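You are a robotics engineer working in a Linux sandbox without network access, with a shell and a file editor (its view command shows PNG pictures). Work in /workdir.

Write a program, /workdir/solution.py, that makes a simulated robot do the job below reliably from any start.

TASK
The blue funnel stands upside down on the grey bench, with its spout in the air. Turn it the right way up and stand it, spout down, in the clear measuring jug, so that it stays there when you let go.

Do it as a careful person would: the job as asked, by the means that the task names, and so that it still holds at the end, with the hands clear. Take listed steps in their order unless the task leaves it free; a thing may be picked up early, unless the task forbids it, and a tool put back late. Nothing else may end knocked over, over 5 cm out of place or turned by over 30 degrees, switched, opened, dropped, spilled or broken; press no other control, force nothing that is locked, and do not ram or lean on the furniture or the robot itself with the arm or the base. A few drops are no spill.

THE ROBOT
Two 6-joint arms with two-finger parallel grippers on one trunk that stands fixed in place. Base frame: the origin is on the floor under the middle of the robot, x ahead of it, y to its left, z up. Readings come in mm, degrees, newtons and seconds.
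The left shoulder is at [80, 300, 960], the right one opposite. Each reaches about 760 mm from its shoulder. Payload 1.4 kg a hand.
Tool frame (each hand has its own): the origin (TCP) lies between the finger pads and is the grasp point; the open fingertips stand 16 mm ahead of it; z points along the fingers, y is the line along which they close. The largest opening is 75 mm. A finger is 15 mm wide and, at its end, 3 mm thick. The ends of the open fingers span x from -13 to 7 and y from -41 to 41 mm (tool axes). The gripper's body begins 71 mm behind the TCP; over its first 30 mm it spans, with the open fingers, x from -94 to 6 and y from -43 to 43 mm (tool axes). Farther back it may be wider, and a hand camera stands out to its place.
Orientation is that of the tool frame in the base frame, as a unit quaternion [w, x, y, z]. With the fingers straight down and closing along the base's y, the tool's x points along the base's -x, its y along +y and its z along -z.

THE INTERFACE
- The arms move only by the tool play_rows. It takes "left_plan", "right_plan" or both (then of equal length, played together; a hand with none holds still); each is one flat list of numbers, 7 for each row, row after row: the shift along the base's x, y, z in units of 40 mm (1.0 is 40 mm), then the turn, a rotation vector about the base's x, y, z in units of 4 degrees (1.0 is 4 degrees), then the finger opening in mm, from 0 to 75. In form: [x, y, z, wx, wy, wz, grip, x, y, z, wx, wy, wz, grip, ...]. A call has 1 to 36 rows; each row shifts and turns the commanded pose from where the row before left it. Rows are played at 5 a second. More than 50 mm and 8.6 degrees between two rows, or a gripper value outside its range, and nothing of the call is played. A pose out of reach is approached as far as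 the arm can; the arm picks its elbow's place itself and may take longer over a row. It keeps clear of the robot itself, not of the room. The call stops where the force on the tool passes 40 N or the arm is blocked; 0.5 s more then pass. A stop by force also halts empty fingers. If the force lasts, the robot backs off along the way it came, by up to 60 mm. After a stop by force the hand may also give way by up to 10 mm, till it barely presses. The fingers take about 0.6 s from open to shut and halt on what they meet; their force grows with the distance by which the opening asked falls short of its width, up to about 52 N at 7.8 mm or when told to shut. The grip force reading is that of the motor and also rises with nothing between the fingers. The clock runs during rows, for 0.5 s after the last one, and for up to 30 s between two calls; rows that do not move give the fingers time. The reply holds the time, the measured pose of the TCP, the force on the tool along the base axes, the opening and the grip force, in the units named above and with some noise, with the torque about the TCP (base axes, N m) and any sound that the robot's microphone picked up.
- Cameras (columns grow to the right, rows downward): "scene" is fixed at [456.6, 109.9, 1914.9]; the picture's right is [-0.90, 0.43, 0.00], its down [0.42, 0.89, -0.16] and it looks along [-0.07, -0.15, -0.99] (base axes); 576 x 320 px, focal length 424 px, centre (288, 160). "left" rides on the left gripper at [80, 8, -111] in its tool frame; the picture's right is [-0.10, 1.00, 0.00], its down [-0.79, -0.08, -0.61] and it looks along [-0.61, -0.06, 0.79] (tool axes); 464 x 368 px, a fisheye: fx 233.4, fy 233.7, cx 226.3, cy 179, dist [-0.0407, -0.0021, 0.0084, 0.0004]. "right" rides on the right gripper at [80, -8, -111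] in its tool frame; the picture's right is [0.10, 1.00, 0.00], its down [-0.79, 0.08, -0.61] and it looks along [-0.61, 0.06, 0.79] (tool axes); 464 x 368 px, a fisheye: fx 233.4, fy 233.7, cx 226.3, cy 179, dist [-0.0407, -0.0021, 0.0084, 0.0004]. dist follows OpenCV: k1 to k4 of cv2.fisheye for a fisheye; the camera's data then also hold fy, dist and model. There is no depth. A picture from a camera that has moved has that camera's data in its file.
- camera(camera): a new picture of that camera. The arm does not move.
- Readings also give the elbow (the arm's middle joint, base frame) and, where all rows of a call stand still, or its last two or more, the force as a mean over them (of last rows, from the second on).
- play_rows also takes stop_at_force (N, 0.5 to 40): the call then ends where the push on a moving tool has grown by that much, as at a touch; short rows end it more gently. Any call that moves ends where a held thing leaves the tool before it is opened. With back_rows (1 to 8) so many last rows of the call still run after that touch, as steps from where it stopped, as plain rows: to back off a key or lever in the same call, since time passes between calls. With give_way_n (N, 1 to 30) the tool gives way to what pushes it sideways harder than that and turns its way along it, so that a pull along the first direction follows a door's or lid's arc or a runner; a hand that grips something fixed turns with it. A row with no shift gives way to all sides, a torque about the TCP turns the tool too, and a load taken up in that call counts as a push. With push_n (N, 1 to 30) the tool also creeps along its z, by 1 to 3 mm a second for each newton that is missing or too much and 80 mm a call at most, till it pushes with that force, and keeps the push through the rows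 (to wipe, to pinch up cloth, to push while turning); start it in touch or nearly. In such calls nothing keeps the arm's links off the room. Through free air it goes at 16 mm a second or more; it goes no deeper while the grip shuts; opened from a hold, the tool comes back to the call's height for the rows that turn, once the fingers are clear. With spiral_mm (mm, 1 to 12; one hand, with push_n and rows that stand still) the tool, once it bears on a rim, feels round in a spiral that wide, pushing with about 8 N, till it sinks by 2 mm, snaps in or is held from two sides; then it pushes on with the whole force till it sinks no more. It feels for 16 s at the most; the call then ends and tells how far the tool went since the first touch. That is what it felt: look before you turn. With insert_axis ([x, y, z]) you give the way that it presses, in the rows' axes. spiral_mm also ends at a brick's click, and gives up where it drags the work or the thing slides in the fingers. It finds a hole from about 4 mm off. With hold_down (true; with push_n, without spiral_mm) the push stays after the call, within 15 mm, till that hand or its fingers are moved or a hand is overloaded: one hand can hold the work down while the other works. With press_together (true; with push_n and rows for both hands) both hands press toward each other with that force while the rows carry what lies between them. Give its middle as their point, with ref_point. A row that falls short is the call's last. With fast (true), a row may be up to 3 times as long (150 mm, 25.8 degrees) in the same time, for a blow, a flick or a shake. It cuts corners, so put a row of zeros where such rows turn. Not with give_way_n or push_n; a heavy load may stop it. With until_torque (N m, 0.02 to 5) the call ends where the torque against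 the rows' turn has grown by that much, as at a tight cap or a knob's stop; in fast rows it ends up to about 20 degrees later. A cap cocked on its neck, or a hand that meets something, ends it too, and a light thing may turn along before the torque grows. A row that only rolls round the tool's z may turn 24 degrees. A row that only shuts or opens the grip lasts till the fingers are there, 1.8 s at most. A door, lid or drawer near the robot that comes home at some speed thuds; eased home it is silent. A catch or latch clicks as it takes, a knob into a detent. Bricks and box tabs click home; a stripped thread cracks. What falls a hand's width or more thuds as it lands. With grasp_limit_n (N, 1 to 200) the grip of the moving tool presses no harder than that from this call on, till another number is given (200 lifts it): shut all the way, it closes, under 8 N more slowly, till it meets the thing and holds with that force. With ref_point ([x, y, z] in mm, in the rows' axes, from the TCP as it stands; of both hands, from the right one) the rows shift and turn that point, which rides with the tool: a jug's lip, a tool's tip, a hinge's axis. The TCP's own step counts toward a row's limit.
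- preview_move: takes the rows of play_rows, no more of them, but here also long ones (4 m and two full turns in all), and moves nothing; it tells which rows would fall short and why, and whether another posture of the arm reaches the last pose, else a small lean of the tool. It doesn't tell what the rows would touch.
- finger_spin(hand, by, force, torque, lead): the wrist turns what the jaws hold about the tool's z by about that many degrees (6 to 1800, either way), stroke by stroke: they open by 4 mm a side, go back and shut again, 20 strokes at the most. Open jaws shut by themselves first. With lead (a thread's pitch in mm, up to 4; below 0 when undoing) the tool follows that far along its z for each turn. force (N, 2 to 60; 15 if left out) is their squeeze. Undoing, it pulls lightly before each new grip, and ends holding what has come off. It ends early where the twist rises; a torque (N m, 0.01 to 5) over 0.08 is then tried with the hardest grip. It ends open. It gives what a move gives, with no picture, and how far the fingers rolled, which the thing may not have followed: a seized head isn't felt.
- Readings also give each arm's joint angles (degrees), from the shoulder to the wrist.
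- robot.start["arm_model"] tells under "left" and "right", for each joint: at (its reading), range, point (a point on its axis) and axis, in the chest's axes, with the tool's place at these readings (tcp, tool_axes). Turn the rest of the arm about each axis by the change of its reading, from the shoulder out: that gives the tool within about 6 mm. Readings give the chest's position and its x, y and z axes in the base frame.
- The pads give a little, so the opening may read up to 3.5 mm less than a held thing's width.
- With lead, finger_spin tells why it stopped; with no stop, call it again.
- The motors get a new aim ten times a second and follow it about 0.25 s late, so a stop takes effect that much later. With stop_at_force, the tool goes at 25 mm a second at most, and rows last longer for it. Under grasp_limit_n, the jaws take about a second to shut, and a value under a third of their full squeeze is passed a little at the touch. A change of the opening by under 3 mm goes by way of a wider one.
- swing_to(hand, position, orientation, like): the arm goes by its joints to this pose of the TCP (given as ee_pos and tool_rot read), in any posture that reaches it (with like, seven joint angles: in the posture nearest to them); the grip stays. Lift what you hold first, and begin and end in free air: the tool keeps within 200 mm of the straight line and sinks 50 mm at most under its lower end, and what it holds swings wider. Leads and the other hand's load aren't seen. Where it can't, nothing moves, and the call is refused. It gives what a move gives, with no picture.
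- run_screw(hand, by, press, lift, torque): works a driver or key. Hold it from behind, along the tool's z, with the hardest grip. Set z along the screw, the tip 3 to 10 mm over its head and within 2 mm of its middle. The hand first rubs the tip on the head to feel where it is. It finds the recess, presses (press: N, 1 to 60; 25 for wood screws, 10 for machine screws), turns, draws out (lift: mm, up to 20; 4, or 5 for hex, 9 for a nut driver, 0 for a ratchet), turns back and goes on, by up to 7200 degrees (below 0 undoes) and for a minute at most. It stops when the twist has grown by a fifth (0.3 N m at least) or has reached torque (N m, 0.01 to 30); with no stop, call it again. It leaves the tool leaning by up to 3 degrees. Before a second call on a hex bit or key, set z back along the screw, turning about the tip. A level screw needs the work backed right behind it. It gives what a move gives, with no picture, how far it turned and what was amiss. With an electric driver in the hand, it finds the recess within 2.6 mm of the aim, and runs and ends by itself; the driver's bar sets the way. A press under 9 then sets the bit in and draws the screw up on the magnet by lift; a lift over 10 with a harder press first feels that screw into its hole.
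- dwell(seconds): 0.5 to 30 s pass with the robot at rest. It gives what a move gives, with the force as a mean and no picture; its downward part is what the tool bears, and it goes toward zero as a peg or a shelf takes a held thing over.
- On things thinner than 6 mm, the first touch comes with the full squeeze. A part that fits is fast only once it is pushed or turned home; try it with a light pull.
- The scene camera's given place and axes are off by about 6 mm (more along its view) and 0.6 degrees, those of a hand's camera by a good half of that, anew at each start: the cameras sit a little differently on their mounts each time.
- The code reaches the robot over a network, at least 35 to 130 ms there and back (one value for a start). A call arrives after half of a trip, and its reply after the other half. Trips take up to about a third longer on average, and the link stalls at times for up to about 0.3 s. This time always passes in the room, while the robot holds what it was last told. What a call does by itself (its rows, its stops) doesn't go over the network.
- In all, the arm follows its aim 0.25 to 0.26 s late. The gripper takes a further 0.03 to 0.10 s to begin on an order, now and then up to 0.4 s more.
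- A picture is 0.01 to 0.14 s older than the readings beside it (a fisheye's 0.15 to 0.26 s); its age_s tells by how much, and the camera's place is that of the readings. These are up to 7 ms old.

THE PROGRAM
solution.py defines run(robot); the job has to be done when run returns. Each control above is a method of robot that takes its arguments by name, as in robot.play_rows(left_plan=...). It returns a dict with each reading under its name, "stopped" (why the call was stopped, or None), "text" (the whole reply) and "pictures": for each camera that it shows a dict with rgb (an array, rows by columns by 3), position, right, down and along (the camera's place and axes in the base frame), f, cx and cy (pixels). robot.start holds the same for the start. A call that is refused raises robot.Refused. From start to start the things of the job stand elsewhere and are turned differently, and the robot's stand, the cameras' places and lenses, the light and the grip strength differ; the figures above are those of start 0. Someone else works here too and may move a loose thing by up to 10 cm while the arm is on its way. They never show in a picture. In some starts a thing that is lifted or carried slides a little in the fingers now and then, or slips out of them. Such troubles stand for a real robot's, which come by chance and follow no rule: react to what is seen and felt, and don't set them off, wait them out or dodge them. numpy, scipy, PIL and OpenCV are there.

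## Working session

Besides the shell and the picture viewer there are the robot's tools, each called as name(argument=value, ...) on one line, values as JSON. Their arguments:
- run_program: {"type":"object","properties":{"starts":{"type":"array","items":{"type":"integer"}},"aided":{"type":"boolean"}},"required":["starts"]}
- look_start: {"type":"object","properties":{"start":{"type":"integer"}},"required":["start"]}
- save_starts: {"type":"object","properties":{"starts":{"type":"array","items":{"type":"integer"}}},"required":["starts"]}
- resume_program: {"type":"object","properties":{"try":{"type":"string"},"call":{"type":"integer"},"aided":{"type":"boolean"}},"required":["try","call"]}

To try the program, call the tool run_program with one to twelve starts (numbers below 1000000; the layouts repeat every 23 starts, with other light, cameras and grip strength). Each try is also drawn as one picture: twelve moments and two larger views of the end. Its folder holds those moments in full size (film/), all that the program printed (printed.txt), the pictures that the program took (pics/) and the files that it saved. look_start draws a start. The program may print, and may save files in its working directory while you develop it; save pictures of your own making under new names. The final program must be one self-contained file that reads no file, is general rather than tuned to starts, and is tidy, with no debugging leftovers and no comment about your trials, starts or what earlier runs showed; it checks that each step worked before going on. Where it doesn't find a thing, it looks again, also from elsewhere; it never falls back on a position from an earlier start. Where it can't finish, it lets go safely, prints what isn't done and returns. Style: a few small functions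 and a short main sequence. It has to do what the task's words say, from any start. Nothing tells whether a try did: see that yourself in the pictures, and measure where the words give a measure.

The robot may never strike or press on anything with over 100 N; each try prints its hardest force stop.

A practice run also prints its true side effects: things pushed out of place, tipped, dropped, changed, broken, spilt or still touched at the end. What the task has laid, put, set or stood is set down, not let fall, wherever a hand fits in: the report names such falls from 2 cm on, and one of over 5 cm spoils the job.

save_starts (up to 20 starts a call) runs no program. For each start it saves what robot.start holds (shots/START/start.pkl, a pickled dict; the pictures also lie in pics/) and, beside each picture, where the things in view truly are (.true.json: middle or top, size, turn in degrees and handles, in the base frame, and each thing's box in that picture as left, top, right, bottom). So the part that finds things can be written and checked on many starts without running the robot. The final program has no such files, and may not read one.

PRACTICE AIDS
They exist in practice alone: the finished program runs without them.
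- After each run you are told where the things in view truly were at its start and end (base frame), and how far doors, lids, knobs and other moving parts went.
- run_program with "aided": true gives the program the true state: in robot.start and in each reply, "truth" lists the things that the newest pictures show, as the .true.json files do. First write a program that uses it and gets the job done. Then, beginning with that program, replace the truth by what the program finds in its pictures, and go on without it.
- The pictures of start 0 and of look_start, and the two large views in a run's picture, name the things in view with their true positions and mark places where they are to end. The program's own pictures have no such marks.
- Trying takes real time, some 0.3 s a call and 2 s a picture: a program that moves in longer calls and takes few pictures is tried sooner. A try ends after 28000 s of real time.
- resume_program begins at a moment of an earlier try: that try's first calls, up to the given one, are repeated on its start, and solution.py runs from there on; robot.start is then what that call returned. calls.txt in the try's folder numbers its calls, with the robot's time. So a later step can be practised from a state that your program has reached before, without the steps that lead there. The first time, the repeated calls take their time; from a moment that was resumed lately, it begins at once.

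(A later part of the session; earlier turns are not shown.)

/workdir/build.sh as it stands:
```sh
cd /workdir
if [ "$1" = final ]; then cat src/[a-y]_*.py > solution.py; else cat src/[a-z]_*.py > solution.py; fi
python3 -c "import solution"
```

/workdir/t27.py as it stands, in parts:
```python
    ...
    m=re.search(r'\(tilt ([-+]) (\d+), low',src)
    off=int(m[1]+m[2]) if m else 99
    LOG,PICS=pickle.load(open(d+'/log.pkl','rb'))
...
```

run_program(starts=[242,243,244,245,246,247,248,249,250,251,252,253], aided=true)

```text
start 242: the program ran to its end; ended at 103 s after 55 calls; force stops 0; side effects: none; picture: runs/045_start242/film.png
truly, at the start (base frame, mm): funnel middle [572.0, 82.0, 912.0], turned -108.0 degrees; measuring jug middle [675.0, -136.0, 922.0], turned 166.0 degrees; steel coupon middle [770.0, 160.0, 851.0], turned 174.0 degrees; safety drawer middle [758.0, 122.0, 734.0], slid to 0.0 (shut 0.0, open 400.0)
truly, at the end (base frame, mm): funnel middle [682.0, -132.0, 942.0], turned 92.0 degrees; measuring jug middle [675.0, -136.0, 922.0], turned 167.0 degrees
truly, parts that move: safety drawer slides from 0 (shut) to 400 (open) mm: 0 at the start, 0 to 0 on the way, 0 at the end
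Done: the funnel stands in the jug.

start 243: the program ran to its end; ended at 119 s after 67 calls; force stops 0; side effects: none; picture: runs/045_start243/film.png
truly, at the start (base frame, mm): funnel middle [453.0, 36.0, 912.0], turned 75.0 degrees; measuring jug middle [472.0, -235.0, 922.0], turned 113.0 degrees; steel coupon middle [720.0, 210.0, 851.0], turned 174.0 degrees; steel coupon middle [740.0, 90.0, 851.0], turned -175.0 degrees
truly, at the end (base frame, mm): funnel middle [480.0, -249.0, 942.0], turned -97.0 degrees; measuring jug middle [472.0, -235.0, 922.0], turned 113.0 degrees
Trouble in carry_on: the funnel has moved
Done: the funnel stands in the jug.

start 244: the program ran to its end; ended at 104 s after 58 calls; force stops 0; side effects: none; picture: runs/045_start244/film.png
truly, at the start (base frame, mm): funnel middle [466.0, 174.0, 912.0], turned 127.0 degrees; measuring jug middle [507.0, -84.0, 922.0], turned -90.0 degrees; steel coupon middle [720.0, 210.0, 851.0], turned 174.0 degrees; steel coupon middle [740.0, 90.0, 851.0], turned -175.0 degrees
truly, at the end (base frame, mm): funnel middle [505.0, -80.0, 943.0], turned -95.0 degrees; measuring jug middle [507.0, -84.0, 922.0], turned -90.0 degrees
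Done: the funnel stands in the jug.

start 245: the program ran to its end; ended at 99 s after 54 calls; force stops 0; side effects: none; picture: runs/045_start245/film.png
truly, at the start (base frame, mm): funnel middle [520.0, 178.0, 912.0], turned -138.0 degrees; measuring jug middle [450.0, -137.0, 922.0], turned -49.0 degrees; steel coupon middle [720.0, 160.0, 851.0], turned 174.0 degrees; safety drawer middle [708.0, 122.0, 734.0], slid to 0.0 (shut 0.0, open 400.0); steel coupon middle [740.0, 40.0, 851.0], turned -175.0 degrees
truly, at the end (base frame, mm): funnel middle [433.0, -130.0, 942.0], turned 142.0 degrees; measuring jug middle [450.0, -137.0, 922.0], turned -49.0 degrees
truly, parts that move: safety drawer slides from 0 (shut) to 400 (open) mm: 0 at the start, 0 to 0 on the way, 0 at the end
Done: the funnel stands in the jug.

start 246: the program ran to its end; ended at 101 s after 57 calls; force stops 0; side effects: none; picture: runs/045_start246/film.png
truly, at the start (base frame, mm): funnel middle [499.0, 128.0, 912.0], turned -175.0 degrees; measuring jug middle [574.0, -126.0, 922.0], turned 11.0 degrees; steel coupon middle [770.0, 210.0, 851.0], turned 174.0 degrees; safety drawer middle [758.0, 172.0, 734.0], slid to 0.0 (shut 0.0, open 400.0); steel coupon middle [790.0, 90.0, 851.0], turned -175.0 degrees
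truly, at the end (base frame, mm): funnel middle [554.0, -121.0, 943.0], turned 144.0 degrees; measuring jug middle [574.0, -126.0, 922.0], turned 11.0 degrees
truly, parts that move: safety drawer slides from 0 (shut) to 400 (open) mm: 0 at the start, 0 to 0 on the way, 0 at the end
Done: the funnel stands in the jug.

start 247: the program ran to its end; ended at 111 s after 65 calls; force stops 0; side effects: none; picture: runs/045_start247/film.png
truly, at the start (base frame, mm): funnel middle [480.0, 209.0, 912.0], turned -56.0 degrees; measuring jug middle [469.0, -148.0, 922.0], turned 129.0 degrees; steel coupon middle [720.0, 260.0, 851.0], turned 174.0 degrees; steel coupon middle [740.0, 140.0, 851.0], turned -175.0 degrees
truly, at the end (base frame, mm): funnel middle [488.0, -155.0, 942.0], turned 54.0 degrees; measuring jug middle [470.0, -148.0, 922.0], turned 130.0 degrees
Trouble in carry_on: the funnel has moved
Done: the funnel stands in the jug.

start 248: the program ran to its end; ended at 107 s after 63 calls; force stops 0; side effects: none; picture: runs/045_start248/film.png
truly, at the start (base frame, mm): funnel middle [465.0, 202.0, 912.0], turned -69.0 degrees; measuring jug middle [638.0, -166.0, 922.0], turned 86.0 degrees; steel coupon middle [770.0, 210.0, 851.0], turned 174.0 degrees; steel coupon middle [790.0, 90.0, 851.0], turned -175.0 degrees
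truly, at the end (base frame, mm): funnel middle [647.0, -185.0, 942.0], turned 50.0 degrees; measuring jug middle [638.0, -167.0, 922.0], turned 87.0 degrees
Done: the funnel stands in the jug.

start 249: the program ran to its end; ended at 100 s after 54 calls; force stops 0; side effects: none; picture: runs/045_start249/film.png
truly, at the start (base frame, mm): funnel middle [488.0, 191.0, 912.0], turned 12.0 degrees; measuring jug middle [537.0, -209.0, 922.0], turned -34.0 degrees; steel coupon middle [770.0, 210.0, 851.0], turned 174.0 degrees; safety drawer middle [758.0, 172.0, 734.0], slid to 0.0 (shut 0.0, open 400.0); steel coupon middle [790.0, 90.0, 851.0], turned -175.0 degrees
truly, at the end (base frame, mm): funnel middle [543.0, -211.0, 944.0], turned -39.0 degrees; measuring jug middle [537.0, -209.0, 922.0], turned -34.0 degrees
truly, parts that move: safety drawer slides from 0 (shut) to 400 (open) mm: 0 at the start, 0 to 0 on the way, 0 at the end
Done: the funnel stands in the jug.

start 250: the program ran to its end; ended at 104 s after 59 calls; force stops 0; side effects: none; picture: runs/045_start250/film.png
truly, at the start (base frame, mm): funnel middle [522.0, 113.0, 912.0], turned 168.0 degrees; measuring jug middle [562.0, -78.0, 922.0], turned -141.0 degrees; steel coupon middle [770.0, 260.0, 851.0], turned 174.0 degrees; safety drawer middle [758.0, 222.0, 734.0], slid to 0.0 (shut 0.0, open 400.0); steel coupon middle [790.0, 140.0, 851.0], turned -175.0 degrees
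truly, at the end (base frame, mm): funnel middle [566.0, -63.0, 943.0], turned 162.0 degrees; measuring jug middle [562.0, -78.0, 922.0], turned -141.0 degrees
truly, parts that move: safety drawer slides from 0 (shut) to 400 (open) mm: 0 at the start, 0 to 0 on the way, 0 at the end
Done: the funnel stands in the jug.

start 251: the program ran to its end; ended at 104 s after 59 calls; force stops 0; side effects: none; picture: runs/045_start251/film.png
truly, at the start (base frame, mm): funnel middle [558.0, 64.0, 912.0], turned -138.0 degrees; measuring jug middle [555.0, -223.0, 922.0], turned 75.0 degrees; steel coupon middle [770.0, 210.0, 851.0], turned 174.0 degrees; steel coupon middle [790.0, 90.0, 851.0], turned -175.0 degrees
truly, at the end (base frame, mm): funnel middle [552.0, -226.0, 943.0], turned 96.0 degrees; measuring jug middle [555.0, -223.0, 922.0], turned 75.0 degrees
Done: the funnel stands in the jug.

start 252: the program ran to its end; ended at 101 s after 55 calls; force stops 0; side effects: none; picture: runs/045_start252/film.png
truly, at the start (base frame, mm): funnel middle [502.0, 112.0, 912.0], turned -111.0 degrees; measuring jug middle [526.0, -246.0, 922.0], turned -72.0 degrees; steel coupon middle [720.0, 210.0, 851.0], turned 174.0 degrees; steel coupon middle [740.0, 90.0, 851.0], turned -175.0 degrees
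truly, at the end (base frame, mm): funnel middle [523.0, -222.0, 942.0], turned 78.0 degrees; measuring jug middle [526.0, -246.0, 922.0], turned -72.0 degrees
Done: the funnel stands in the jug.

start 253: the program ran to its end; ended at 93 s after 53 calls; force stops 0; side effects: none; picture: runs/045_start253/film.png
truly, at the start (base frame, mm): funnel middle [503.0, 179.0, 912.0], turned 37.0 degrees; measuring jug middle [495.0, -115.0, 922.0], turned 105.0 degrees; steel coupon middle [720.0, 260.0, 851.0], turned 174.0 degrees; steel coupon middle [740.0, 140.0, 851.0], turned -175.0 degrees
truly, at the end (base frame, mm): funnel middle [506.0, -139.0, 943.0], turned -41.0 degrees; measuring jug middle [495.0, -115.0, 922.0], turned 105.0 degrees
Done: the funnel stands in the jug.
```

```bash
cd /workdir && sed -i 's/off=int(m\[1\]+m\[2\]) if m else 99/off=int(m[1]+m[2]) if m else (0 if "(tilt, low" in src else 99)/' t27.py && python3 t27.py 045
```

```text
0 12 [-5, -1, 0, 1, 2, 2, 2, 2, 2, 2, 4, 8] jug moved []
{'bx': np.float64(-0.66), 'by': np.float64(0.11), 'bz': np.float64(-0.43), 'bt': np.float64(-0.67), 'tt': np.float64(-0.63), 'gr': np.float64(-0.32), 'gz': np.float64(0.1), 'op': np.float64(0.2), 'fz': np.float64(0.36), 'ga': np.float64(0.3)} lip 0.47 tab -0.25
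045_start249 off=0 lean=9 s=8 lip=-44 tab=132 bx=-0 by=2 bz=177 bt=-0 tt=3 gr=55 gz=4 op=8 fz=-25 fx=-12 jm=0 ga=27
045_start242 off=0 lean=5 s=-5 lip=154 tab=-102 bx=14 by=1 bz=192 bt=15 tt=14 gr=58 gz=5 op=7 fz=-44 fx=5 jm=0 ga=23
045_start243 off=0 lean=7 s=4 lip=105 tab=78 bx=1 by=1 bz=179 bt=-1 tt=3 gr=56 gz=5 op=8 fz=-29 fx=-6 jm=0 ga=29
045_start247 off=0 lean=3 s=2 lip=112 tab=-145 bx=-1 by=1 bz=182 bt=0 tt=2 gr=51 gz=6 op=5 fz=-29 fx=-3 jm=1 ga=31
045_start248 off=0 lean=9 s=2 lip=74 tab=-146 bx=-0 by=1 bz=176 bt=-0 tt=3 gr=54 gz=3 op=5 fz=-22 fx=-2 jm=1 ga=27
045_start246 off=0 lean=2 s=2 lip=-9 tab=-55 bx=-0 by=0 bz=185 bt=-0 tt=3 gr=57 gz=9 op=6 fz=-28 fx=-2 jm=0 ga=30
045_start251 off=0 lean=2 s=2 lip=69 tab=-89 bx=-1 by=-0 bz=178 bt=-1 tt=3 gr=53 gz=5 op=7 fz=-21 fx=-2 jm=0 ga=26
045_start253 off=0 lean=2 s=2 lip=85 tab=119 bx=-2 by=0 bz=181 bt=0 tt=2 gr=53 gz=5 op=7 fz=-24 fx=3 jm=0 ga=29
045_start250 off=0 lean=2 s=2 lip=-166 tab=-43 bx=0 by=0 bz=180 bt=-0 tt=3 gr=54 gz=5 op=6 fz=-23 fx=-4 jm=0 ga=26
045_start245 off=0 lean=7 s=-1 lip=-72 tab=-61 bx=2 by=1 bz=176 bt=0 tt=2 gr=57 gz=4 op=8 fz=-21 fx=1 jm=0 ga=31
045_start244 off=0 lean=1 s=1 lip=-118 tab=58 bx=-0 by=-1 bz=170 bt=-0 tt=4 gr=54 gz=-2 op=6 fz=-13 fx=1 jm=0 ga=29
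045_start252 off=0 lean=0 s=0 lip=-80 tab=-111 bx=-1 by=-1 bz=180 bt=-0 tt=3 gr=53 gz=3 op=5 fz=-23 fx=1 jm=0 ga=26
```

```bash
cd /workdir && sh build.sh final && mkdir -p src_v4 && cp src/*.py src_v4/ && wc -l solution.py && grep -n -E "truth|pickle|open\(|development" solution.py; diff solution.py runs/040_start223/solution.py
```

```text
902 solution.py
535c535,536
<     """Tool poses from high over the jug down to where the hand lets go, as low as the fingertips allow."""
---
>     """Tool poses from high over the jug down to where the hand lets go. That is as low as the
>     fingertips allow and, for a level funnel, past the middle, as the opening finger draws it back."""
538c539
<     stages = (45, 180, 42), (32, 125, max(30, tilt + 12)), (10 + tilt / 2, 60, max(12, tilt + 6)), (tilt, low, tilt)
---
>     stages = (45, 180, 42), (32, 125, max(30, tilt + 12)), (10 + tilt / 2, 60, max(12, tilt + 6)), (tilt - 6, low, tilt)
```

run_program(starts=[300,301,302,303,304,305,306,307,308,309,310,311])

```text
start 300: the program ran to its end; ended at 124 s after 69 calls; force stops 0; side effects: none; picture: runs/046_start300/film.png
truly, at the start (base frame, mm): funnel middle [477.0, 156.0, 912.0], turned -135.0 degrees; measuring jug middle [698.0, -158.0, 922.0], turned 52.0 degrees; steel coupon middle [770.0, 160.0, 851.0], turned 174.0 degrees; safety drawer middle [758.0, 122.0, 734.0], slid to 0.0 (shut 0.0, open 400.0)
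truly, at the end (base frame, mm): funnel middle [682.0, -162.0, 943.0], turned 103.0 degrees; measuring jug middle [698.0, -158.0, 922.0], turned 52.0 degrees
truly, parts that move: safety drawer slides from 0 (shut) to 400 (open) mm: 0 at the start, 0 to 0 on the way, 0 at the end
Trouble in carry_on: the right hand cannot reach there
Done: the funnel stands in the jug.

start 301: the program ran to its end; ended at 101 s after 58 calls; force stops 0; side effects: none; picture: runs/046_start301/film.png
truly, at the start (base frame, mm): funnel middle [506.0, 248.0, 912.0], turned -86.0 degrees; measuring jug middle [444.0, -25.0, 922.0], turned -145.0 degrees; steel coupon middle [720.0, 260.0, 851.0], turned 174.0 degrees; steel coupon middle [740.0, 140.0, 851.0], turned -175.0 degrees
truly, at the end (base frame, mm): funnel middle [453.0, -12.0, 942.0], turned 105.0 degrees; measuring jug middle [444.0, -25.0, 922.0], turned -145.0 degrees
Done: the funnel stands in the jug.

start 302: the program ran to its end; ended at 103 s after 56 calls; force stops 0; side effects: none; picture: runs/046_start302/film.png
truly, at the start (base frame, mm): funnel middle [639.0, 123.0, 912.0], turned -143.0 degrees; measuring jug middle [633.0, -128.0, 922.0], turned -67.0 degrees; steel coupon middle [820.0, 210.0, 851.0], turned 174.0 degrees
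truly, at the end (base frame, mm): funnel middle [619.0, -107.0, 943.0], turned 121.0 degrees; measuring jug middle [633.0, -128.0, 922.0], turned -67.0 degrees
truly, parts that move: safety drawer slides from 0 (shut) to 400 (open) mm: 0 at the start, 0 to 0 on the way, 0 at the end
Done: the funnel stands in the jug.

start 303: the program ran to its end; ended at 100 s after 58 calls; force stops 0; side effects: none; picture: runs/046_start303/film.png
truly, at the start (base frame, mm): funnel middle [501.0, 182.0, 912.0], turned 86.0 degrees; measuring jug middle [513.0, -194.0, 922.0], turned -155.0 degrees; steel coupon middle [770.0, 160.0, 851.0], turned 174.0 degrees; safety drawer middle [758.0, 122.0, 734.0], slid to 0.0 (shut 0.0, open 400.0)
truly, at the end (base frame, mm): funnel middle [525.0, -195.0, 942.0], turned -96.0 degrees; measuring jug middle [513.0, -194.0, 922.0], turned -155.0 degrees
truly, parts that move: safety drawer slides from 0 (shut) to 400 (open) mm: 0 at the start, 0 to 0 on the way, 0 at the end
Done: the funnel stands in the jug.

start 304: the program ran to its end; ended at 124 s after 69 calls; force stops 0; side effects: none; picture: runs/046_start304/film.png
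truly, at the start (base frame, mm): funnel middle [482.0, 192.0, 912.0], turned -69.0 degrees; measuring jug middle [586.0, -126.0, 922.0], turned -153.0 degrees; steel coupon middle [770.0, 210.0, 851.0], turned 174.0 degrees; steel coupon middle [790.0, 90.0, 851.0], turned -175.0 degrees
truly, at the end (base frame, mm): funnel middle [604.0, -108.0, 943.0], turned 60.0 degrees; measuring jug middle [586.0, -125.0, 922.0], turned -153.0 degrees
Trouble in carry_on: the funnel has moved
Done: the funnel stands in the jug.

start 305: the program ran to its end; ended at 113 s after 65 calls; force stops 0; side effects: none; picture: runs/046_start305/film.png
truly, at the start (base frame, mm): funnel middle [444.0, 95.0, 912.0], turned -73.0 degrees; measuring jug middle [513.0, -315.0, 922.0], turned -49.0 degrees; steel coupon middle [720.0, 160.0, 851.0], turned 174.0 degrees; safety drawer middle [708.0, 122.0, 734.0], slid to 0.0 (shut 0.0, open 400.0); steel coupon middle [740.0, 40.0, 851.0], turned -175.0 degrees
truly, at the end (base frame, mm): funnel middle [503.0, -294.0, 943.0], turned 69.0 degrees; measuring jug middle [513.0, -315.0, 922.0], turned -49.0 degrees
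truly, parts that move: safety drawer slides from 0 (shut) to 400 (open) mm: 0 at the start, 0 to 0 on the way, 0 at the end
Trouble in carry_on: the right hand cannot reach there
Done: the funnel stands in the jug.

start 306: the program ran to its end; ended at 102 s after 56 calls; force stops 0; side effects: none; picture: runs/046_start306/film.png
truly, at the start (base frame, mm): funnel middle [536.0, 56.0, 912.0], turned -115.0 degrees; measuring jug middle [551.0, -161.0, 922.0], turned 78.0 degrees; steel coupon middle [770.0, 260.0, 851.0], turned 174.0 degrees; safety drawer middle [758.0, 222.0, 734.0], slid to 0.0 (shut 0.0, open 400.0); steel coupon middle [790.0, 140.0, 851.0], turned -175.0 degrees
truly, at the end (base frame, mm): funnel middle [550.0, -165.0, 943.0], turned 98.0 degrees; measuring jug middle [552.0, -161.0, 922.0], turned 78.0 degrees
truly, parts that move: safety drawer slides from 0 (shut) to 400 (open) mm: 0 at the start, 0 to 0 on the way, 0 at the end
Done: the funnel stands in the jug.

start 307: the program ran to its end; ended at 142 s after 81 calls; force stops 0; side effects: none; picture: runs/046_start307/film.png
truly, at the start (base frame, mm): funnel middle [549.0, 213.0, 912.0], turned 165.0 degrees; measuring jug middle [609.0, -168.0, 922.0], turned -4.0 degrees; steel coupon middle [770.0, 260.0, 851.0], turned 174.0 degrees; steel coupon middle [790.0, 140.0, 851.0], turned -175.0 degrees
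truly, at the end (base frame, mm): funnel middle [597.0, -174.0, 942.0], turned -95.0 degrees; measuring jug middle [608.0, -168.0, 922.0], turned -4.0 degrees
Trouble in carry_on: the left hand was stopped: stopped in row 8 (left hand): the held thing left the tool; the commanded pose is now the measured one
Done: the funnel stands in the jug.

start 308: the program ran to its end; ended at 101 s after 56 calls; force stops 0; side effects: none; picture: runs/046_start308/film.png
truly, at the start (base frame, mm): funnel middle [528.0, 173.0, 912.0], turned -89.0 degrees; measuring jug middle [519.0, -101.0, 922.0], turned 170.0 degrees; steel coupon middle [720.0, 260.0, 851.0], turned 174.0 degrees; steel coupon middle [740.0, 140.0, 851.0], turned -175.0 degrees
truly, at the end (base frame, mm): funnel middle [531.0, -96.0, 942.0], turned 95.0 degrees; measuring jug middle [519.0, -101.0, 922.0], turned 170.0 degrees
Done: the funnel stands in the jug.

start 309: the program ran to its end; ended at 95 s after 54 calls; force stops 0; side effects: none; picture: runs/046_start309/film.png
truly, at the start (base frame, mm): funnel middle [565.0, 234.0, 912.0], turned -75.0 degrees; measuring jug middle [516.0, -73.0, 922.0], turned 154.0 degrees; steel coupon middle [770.0, 260.0, 851.0], turned 174.0 degrees; steel coupon middle [790.0, 140.0, 851.0], turned -175.0 degrees
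truly, at the end (base frame, mm): funnel middle [529.0, -68.0, 943.0], turned 94.0 degrees; measuring jug middle [516.0, -72.0, 922.0], turned 154.0 degrees
Done: the funnel stands in the jug.

start 310: the program ran to its end; ended at 112 s after 65 calls; force stops 0; side effects: none; picture: runs/046_start310/film.png
truly, at the start (base frame, mm): funnel middle [635.0, 116.0, 912.0], turned -103.0 degrees; measuring jug middle [615.0, -170.0, 922.0], turned -176.0 degrees; steel coupon middle [820.0, 210.0, 851.0], turned 174.0 degrees
truly, at the end (base frame, mm): funnel middle [630.0, -155.0, 942.0], turned 77.0 degrees; measuring jug middle [618.0, -171.0, 922.0], turned -176.0 degrees
Done: the funnel stands in the jug.

start 311: the program ran to its end; ended at 106 s after 61 calls; force stops 0; side effects: none; picture: runs/046_start311/film.png
truly, at the start (base frame, mm): funnel middle [572.0, 82.0, 912.0], turned -108.0 degrees; measuring jug middle [675.0, -136.0, 922.0], turned 166.0 degrees; steel coupon middle [770.0, 160.0, 851.0], turned 174.0 degrees; safety drawer middle [758.0, 122.0, 734.0], slid to 0.0 (shut 0.0, open 400.0)
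truly, at the end (base frame, mm): funnel middle [678.0, -131.0, 943.0], turned 90.0 degrees; measuring jug middle [675.0, -136.0, 922.0], turned 167.0 degrees
truly, parts that move: safety drawer slides from 0 (shut) to 400 (open) mm: 0 at the start, 0 to 0 on the way, 0 at the end
Done: the funnel stands in the jug.
```

run_program(starts=[312,313,314,315,316,317,318,319,320,321,322,323])

```text
start 312: the program ran to its end; ended at 120 s after 63 calls; force stops 0; side effects: none; picture: runs/047_start312/film.png
truly, at the start (base frame, mm): funnel middle [453.0, 36.0, 912.0], turned 75.0 degrees; measuring jug middle [472.0, -235.0, 922.0], turned 113.0 degrees; steel coupon middle [720.0, 210.0, 851.0], turned 174.0 degrees; safety drawer middle [708.0, 172.0, 734.0], slid to 0.0 (shut 0.0, open 400.0); steel coupon middle [740.0, 90.0, 851.0], turned -175.0 degrees
truly, at the end (base frame, mm): funnel middle [480.0, -255.0, 942.0], turned -64.0 degrees; measuring jug middle [472.0, -235.0, 922.0], turned 113.0 degrees
truly, parts that move: safety drawer slides from 0 (shut) to 400 (open) mm: 0 at the start, 0 to 0 on the way, 0 at the end
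Trouble in carry_on: the funnel has moved
Done: the funnel stands in the jug.

start 313: the program ran to its end; ended at 103 s after 57 calls; force stops 0; side effects: none; picture: runs/047_start313/film.png
truly, at the start (base frame, mm): funnel middle [466.0, 174.0, 912.0], turned 127.0 degrees; measuring jug middle [507.0, -84.0, 922.0], turned -90.0 degrees; steel coupon middle [720.0, 210.0, 851.0], turned 174.0 degrees; steel coupon middle [740.0, 90.0, 851.0], turned -175.0 degrees
truly, at the end (base frame, mm): funnel middle [509.0, -77.0, 942.0], turned -89.0 degrees; measuring jug middle [507.0, -84.0, 922.0], turned -90.0 degrees
truly, parts that move: safety drawer slides from 0 (shut) to 400 (open) mm: 0 at the start, 0 to 0 on the way, 0 at the end
Done: the funnel stands in the jug.

start 314: the program ran to its end; ended at 111 s after 58 calls; force stops 0; side effects: none; picture: runs/047_start314/film.png
truly, at the start (base frame, mm): funnel middle [520.0, 178.0, 912.0], turned -138.0 degrees; measuring jug middle [450.0, -137.0, 922.0], turned -49.0 degrees; steel coupon middle [720.0, 160.0, 851.0], turned 174.0 degrees; safety drawer middle [708.0, 122.0, 734.0], slid to 0.0 (shut 0.0, open 400.0); steel coupon middle [740.0, 40.0, 851.0], turned -175.0 degrees
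truly, at the end (base frame, mm): funnel middle [437.0, -120.0, 942.0], turned 142.0 degrees; measuring jug middle [450.0, -137.0, 922.0], turned -49.0 degrees
truly, parts that move: safety drawer slides from 0 (shut) to 400 (open) mm: 0 at the start, 0 to 0 on the way, 0 at the end
Done: the funnel stands in the jug.

start 315: the program ran to its end; ended at 97 s after 54 calls; force stops 0; side effects: none; picture: runs/047_start315/film.png
truly, at the start (base frame, mm): funnel middle [499.0, 128.0, 912.0], turned -175.0 degrees; measuring jug middle [574.0, -126.0, 922.0], turned 11.0 degrees; steel coupon middle [770.0, 210.0, 851.0], turned 174.0 degrees; steel coupon middle [790.0, 90.0, 851.0], turned -175.0 degrees
truly, at the end (base frame, mm): funnel middle [557.0, -129.0, 941.0], turned 141.0 degrees; measuring jug middle [574.0, -126.0, 922.0], turned 11.0 degrees
Done: the funnel stands in the jug.

start 316: the program ran to its end; ended at 94 s after 54 calls; force stops 0; side effects: none; picture: runs/047_start316/film.png
truly, at the start (base frame, mm): funnel middle [480.0, 209.0, 912.0], turned -56.0 degrees; measuring jug middle [469.0, -148.0, 922.0], turned 129.0 degrees; steel coupon middle [720.0, 260.0, 851.0], turned 174.0 degrees; steel coupon middle [740.0, 140.0, 851.0], turned -175.0 degrees
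truly, at the end (base frame, mm): funnel middle [489.0, -151.0, 943.0], turned 47.0 degrees; measuring jug middle [470.0, -148.0, 922.0], turned 130.0 degrees
Done: the funnel stands in the jug.

start 317: the program ran to its end; ended at 102 s after 60 calls; force stops 0; side effects: none; picture: runs/047_start317/film.png
truly, at the start (base frame, mm): funnel middle [465.0, 202.0, 912.0], turned -69.0 degrees; measuring jug middle [638.0, -166.0, 922.0], turned 86.0 degrees; steel coupon middle [770.0, 210.0, 851.0], turned 174.0 degrees; steel coupon middle [790.0, 90.0, 851.0], turned -175.0 degrees
truly, at the end (base frame, mm): funnel middle [641.0, -173.0, 943.0], turned 44.0 degrees; measuring jug middle [638.0, -166.0, 922.0], turned 87.0 degrees
Done: the funnel stands in the jug.

start 318: the program ran to its end; ended at 119 s after 66 calls; force stops 0; side effects: none; picture: runs/047_start318/film.png
truly, at the start (base frame, mm): funnel middle [488.0, 191.0, 912.0], turned 12.0 degrees; measuring jug middle [537.0, -209.0, 922.0], turned -34.0 degrees; steel coupon middle [770.0, 210.0, 851.0], turned 174.0 degrees; steel coupon middle [790.0, 90.0, 851.0], turned -175.0 degrees
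truly, at the end (base frame, mm): funnel middle [538.0, -201.0, 941.0], turned -46.0 degrees; measuring jug middle [537.0, -209.0, 922.0], turned -34.0 degrees
Done: the funnel stands in the jug.

start 319: the program ran to its end; ended at 103 s after 55 calls; force stops 0; side effects: none; picture: runs/047_start319/film.png
truly, at the start (base frame, mm): funnel middle [522.0, 113.0, 912.0], turned 168.0 degrees; measuring jug middle [562.0, -78.0, 922.0], turned -141.0 degrees; steel coupon middle [770.0, 260.0, 851.0], turned 174.0 degrees; steel coupon middle [790.0, 140.0, 851.0], turned -175.0 degrees
truly, at the end (base frame, mm): funnel middle [562.0, -77.0, 941.0], turned 148.0 degrees; measuring jug middle [563.0, -78.0, 922.0], turned -141.0 degrees
Done: the funnel stands in the jug.

start 320: the program ran to its end; ended at 103 s after 57 calls; force stops 0; side effects: none; picture: runs/047_start320/film.png
truly, at the start (base frame, mm): funnel middle [558.0, 64.0, 912.0], turned -138.0 degrees; measuring jug middle [555.0, -223.0, 922.0], turned 75.0 degrees; steel coupon middle [770.0, 210.0, 851.0], turned 174.0 degrees; steel coupon middle [790.0, 90.0, 851.0], turned -175.0 degrees
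truly, at the end (base frame, mm): funnel middle [553.0, -226.0, 943.0], turned 97.0 degrees; measuring jug middle [555.0, -223.0, 922.0], turned 75.0 degrees
Done: the funnel stands in the jug.

start 321: the program ran to its end; ended at 117 s after 64 calls; force stops 0; side effects: none; picture: runs/047_start321/film.png
truly, at the start (base frame, mm): funnel middle [502.0, 112.0, 912.0], turned -111.0 degrees; measuring jug middle [526.0, -246.0, 922.0], turned -72.0 degrees; steel coupon middle [720.0, 210.0, 851.0], turned 174.0 degrees; safety drawer middle [708.0, 172.0, 734.0], slid to 0.0 (shut 0.0, open 400.0); steel coupon middle [740.0, 90.0, 851.0], turned -175.0 degrees
truly, at the end (base frame, mm): funnel middle [526.0, -223.0, 943.0], turned 65.0 degrees; measuring jug middle [526.0, -246.0, 922.0], turned -72.0 degrees
truly, parts that move: safety drawer slides from 0 (shut) to 400 (open) mm: 0 at the start, 0 to 0 on the way, 0 at the end
Trouble in carry_on: the funnel has moved
Done: the funnel stands in the jug.

start 322: the program ran to its end; ended at 101 s after 60 calls; force stops 0; side effects: none; picture: runs/047_start322/film.png
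truly, at the start (base frame, mm): funnel middle [503.0, 179.0, 912.0], turned 37.0 degrees; measuring jug middle [495.0, -115.0, 922.0], turned 105.0 degrees; steel coupon middle [720.0, 260.0, 851.0], turned 174.0 degrees; steel coupon middle [740.0, 140.0, 851.0], turned -175.0 degrees
truly, at the end (base frame, mm): funnel middle [506.0, -135.0, 943.0], turned -32.0 degrees; measuring jug middle [495.0, -115.0, 922.0], turned 105.0 degrees
Done: the funnel stands in the jug.

start 323: the program ran to its end; ended at 95 s after 53 calls; force stops 0; side effects: none; picture: runs/047_start323/film.png
truly, at the start (base frame, mm): funnel middle [477.0, 156.0, 912.0], turned -135.0 degrees; measuring jug middle [698.0, -158.0, 922.0], turned 52.0 degrees; steel coupon middle [770.0, 160.0, 851.0], turned 174.0 degrees; safety drawer middle [758.0, 122.0, 734.0], slid to 0.0 (shut 0.0, open 400.0)
truly, at the end (base frame, mm): funnel middle [686.0, -161.0, 943.0], turned 86.0 degrees; measuring jug middle [698.0, -159.0, 922.0], turned 52.0 degrees
truly, parts that move: safety drawer slides from 0 (shut) to 400 (open) mm: 0 at the start, 0 to 0 on the way, 0 at the end
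Done: the funnel stands in the jug.
```

```bash
cd /workdir && python3 endcheck.py 046 047 && python3 - <<'E'
import cv2,glob,numpy as np
t=[]
for d in sorted(glob.glob('runs/046*')+glob.glob('runs/047*')):
    im=cv2.imread(sorted(glob.glob(d+'/pics/*_right.png'))[-1])[10:210,80:300]
    cv2.putText(im,d[-3:],(4,18),0,.6,(0,0,255),2); t.append(im)
cv2.imwrite('pics/b.png',np.vstack([np.hstack(t[i:i+6]) for i in range(0,24,6)]))
E
echo; cmp solution.py runs/047_start323/solution.py && echo same
```

```text
046_start300 lean vs jug 1 vs up 2 fit 0.85 | 046_start301 lean vs jug 1 vs up 4 fit 0.89 | 046_start302 lean vs jug 3 vs up 3 fit 0.90 | 046_start303 lean vs jug 5 vs up 3 fit 0.86 | 046_start304 lean vs jug 5 vs up 4 fit 0.92 | 046_start305 lean vs jug 1 vs up 4 fit 0.88 | 046_start306 lean vs jug 4 vs up 3 fit 0.88 | 046_start307 lean vs jug 7 vs up 8 fit 0.86 | 046_start308 lean vs jug 2 vs up 4 fit 0.85 | 046_start309 lean vs jug 3 vs up 4 fit 0.88 | 046_start310 lean vs jug 6 vs up 5 fit 0.89 | 046_start311 lean vs jug 6 vs up 7 fit 0.82 | 047_start312 lean vs jug 3 vs up 2 fit 0.88 | 047_start313 lean vs jug 3 vs up 3 fit 0.85 | 047_start314 lean vs jug 5 vs up 3 fit 0.89 | 047_start315 lean vs jug 6 vs up 6 fit 0.86 | 047_start316 lean vs jug 5 vs up 5 fit 0.87 | 047_start317 lean vs jug 2 vs up 4 fit 0.76 | 047_start318 lean vs jug 10 vs up 7 fit 0.90 | 047_start319 lean vs jug 10 vs up 10 fit 0.78 | 047_start320 lean vs jug 6 vs up 2 fit 0.92 | 047_start321 lean vs jug 3 vs up 1 fit 0.86 | 047_start322 lean vs jug 3 vs up 2 fit 0.83 | 047_start323 lean vs jug 1 vs up 2 fit 0.78 | 
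same
```

View /workdir/pics/b.png

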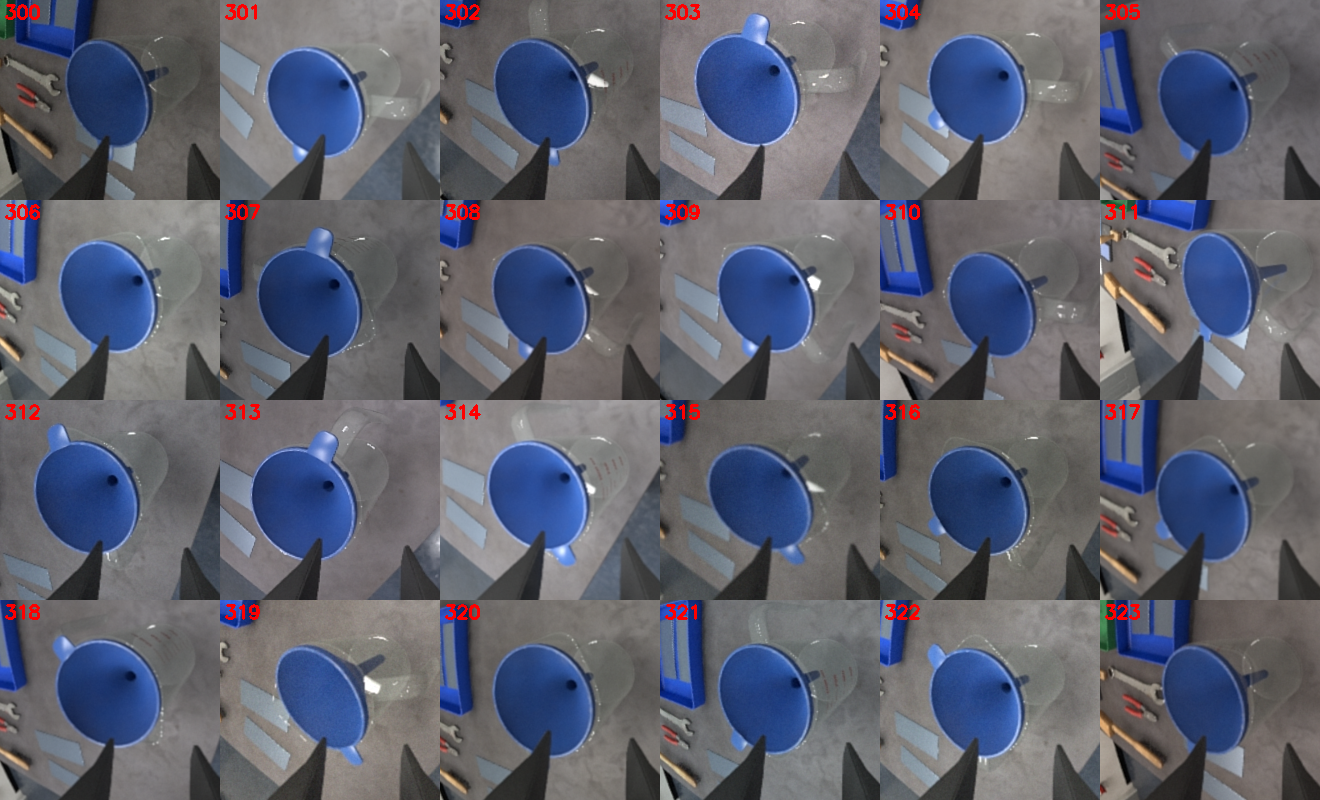

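View /workdir/runs/046_start307/film.png

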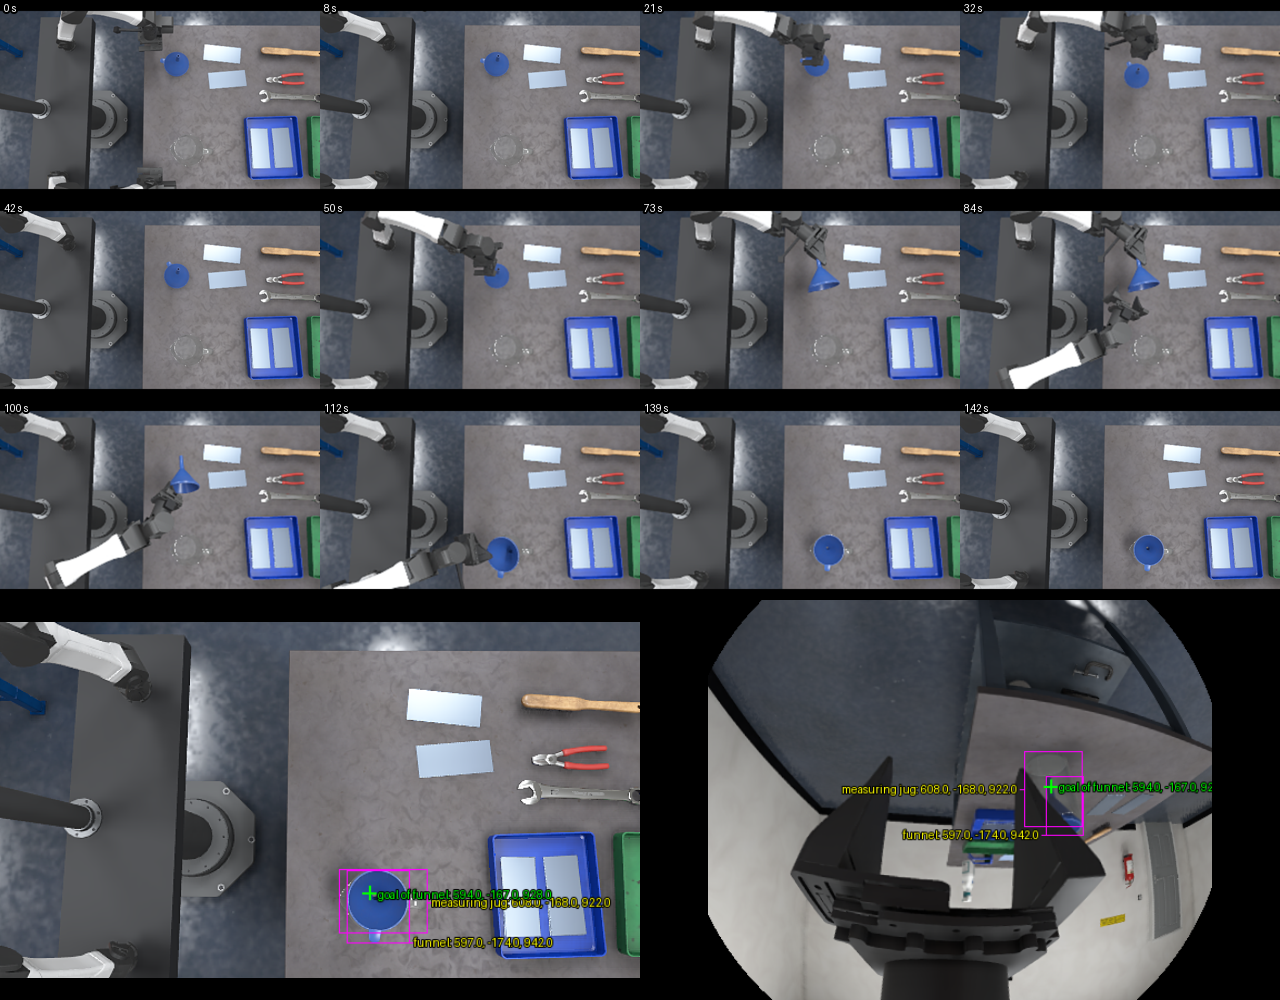

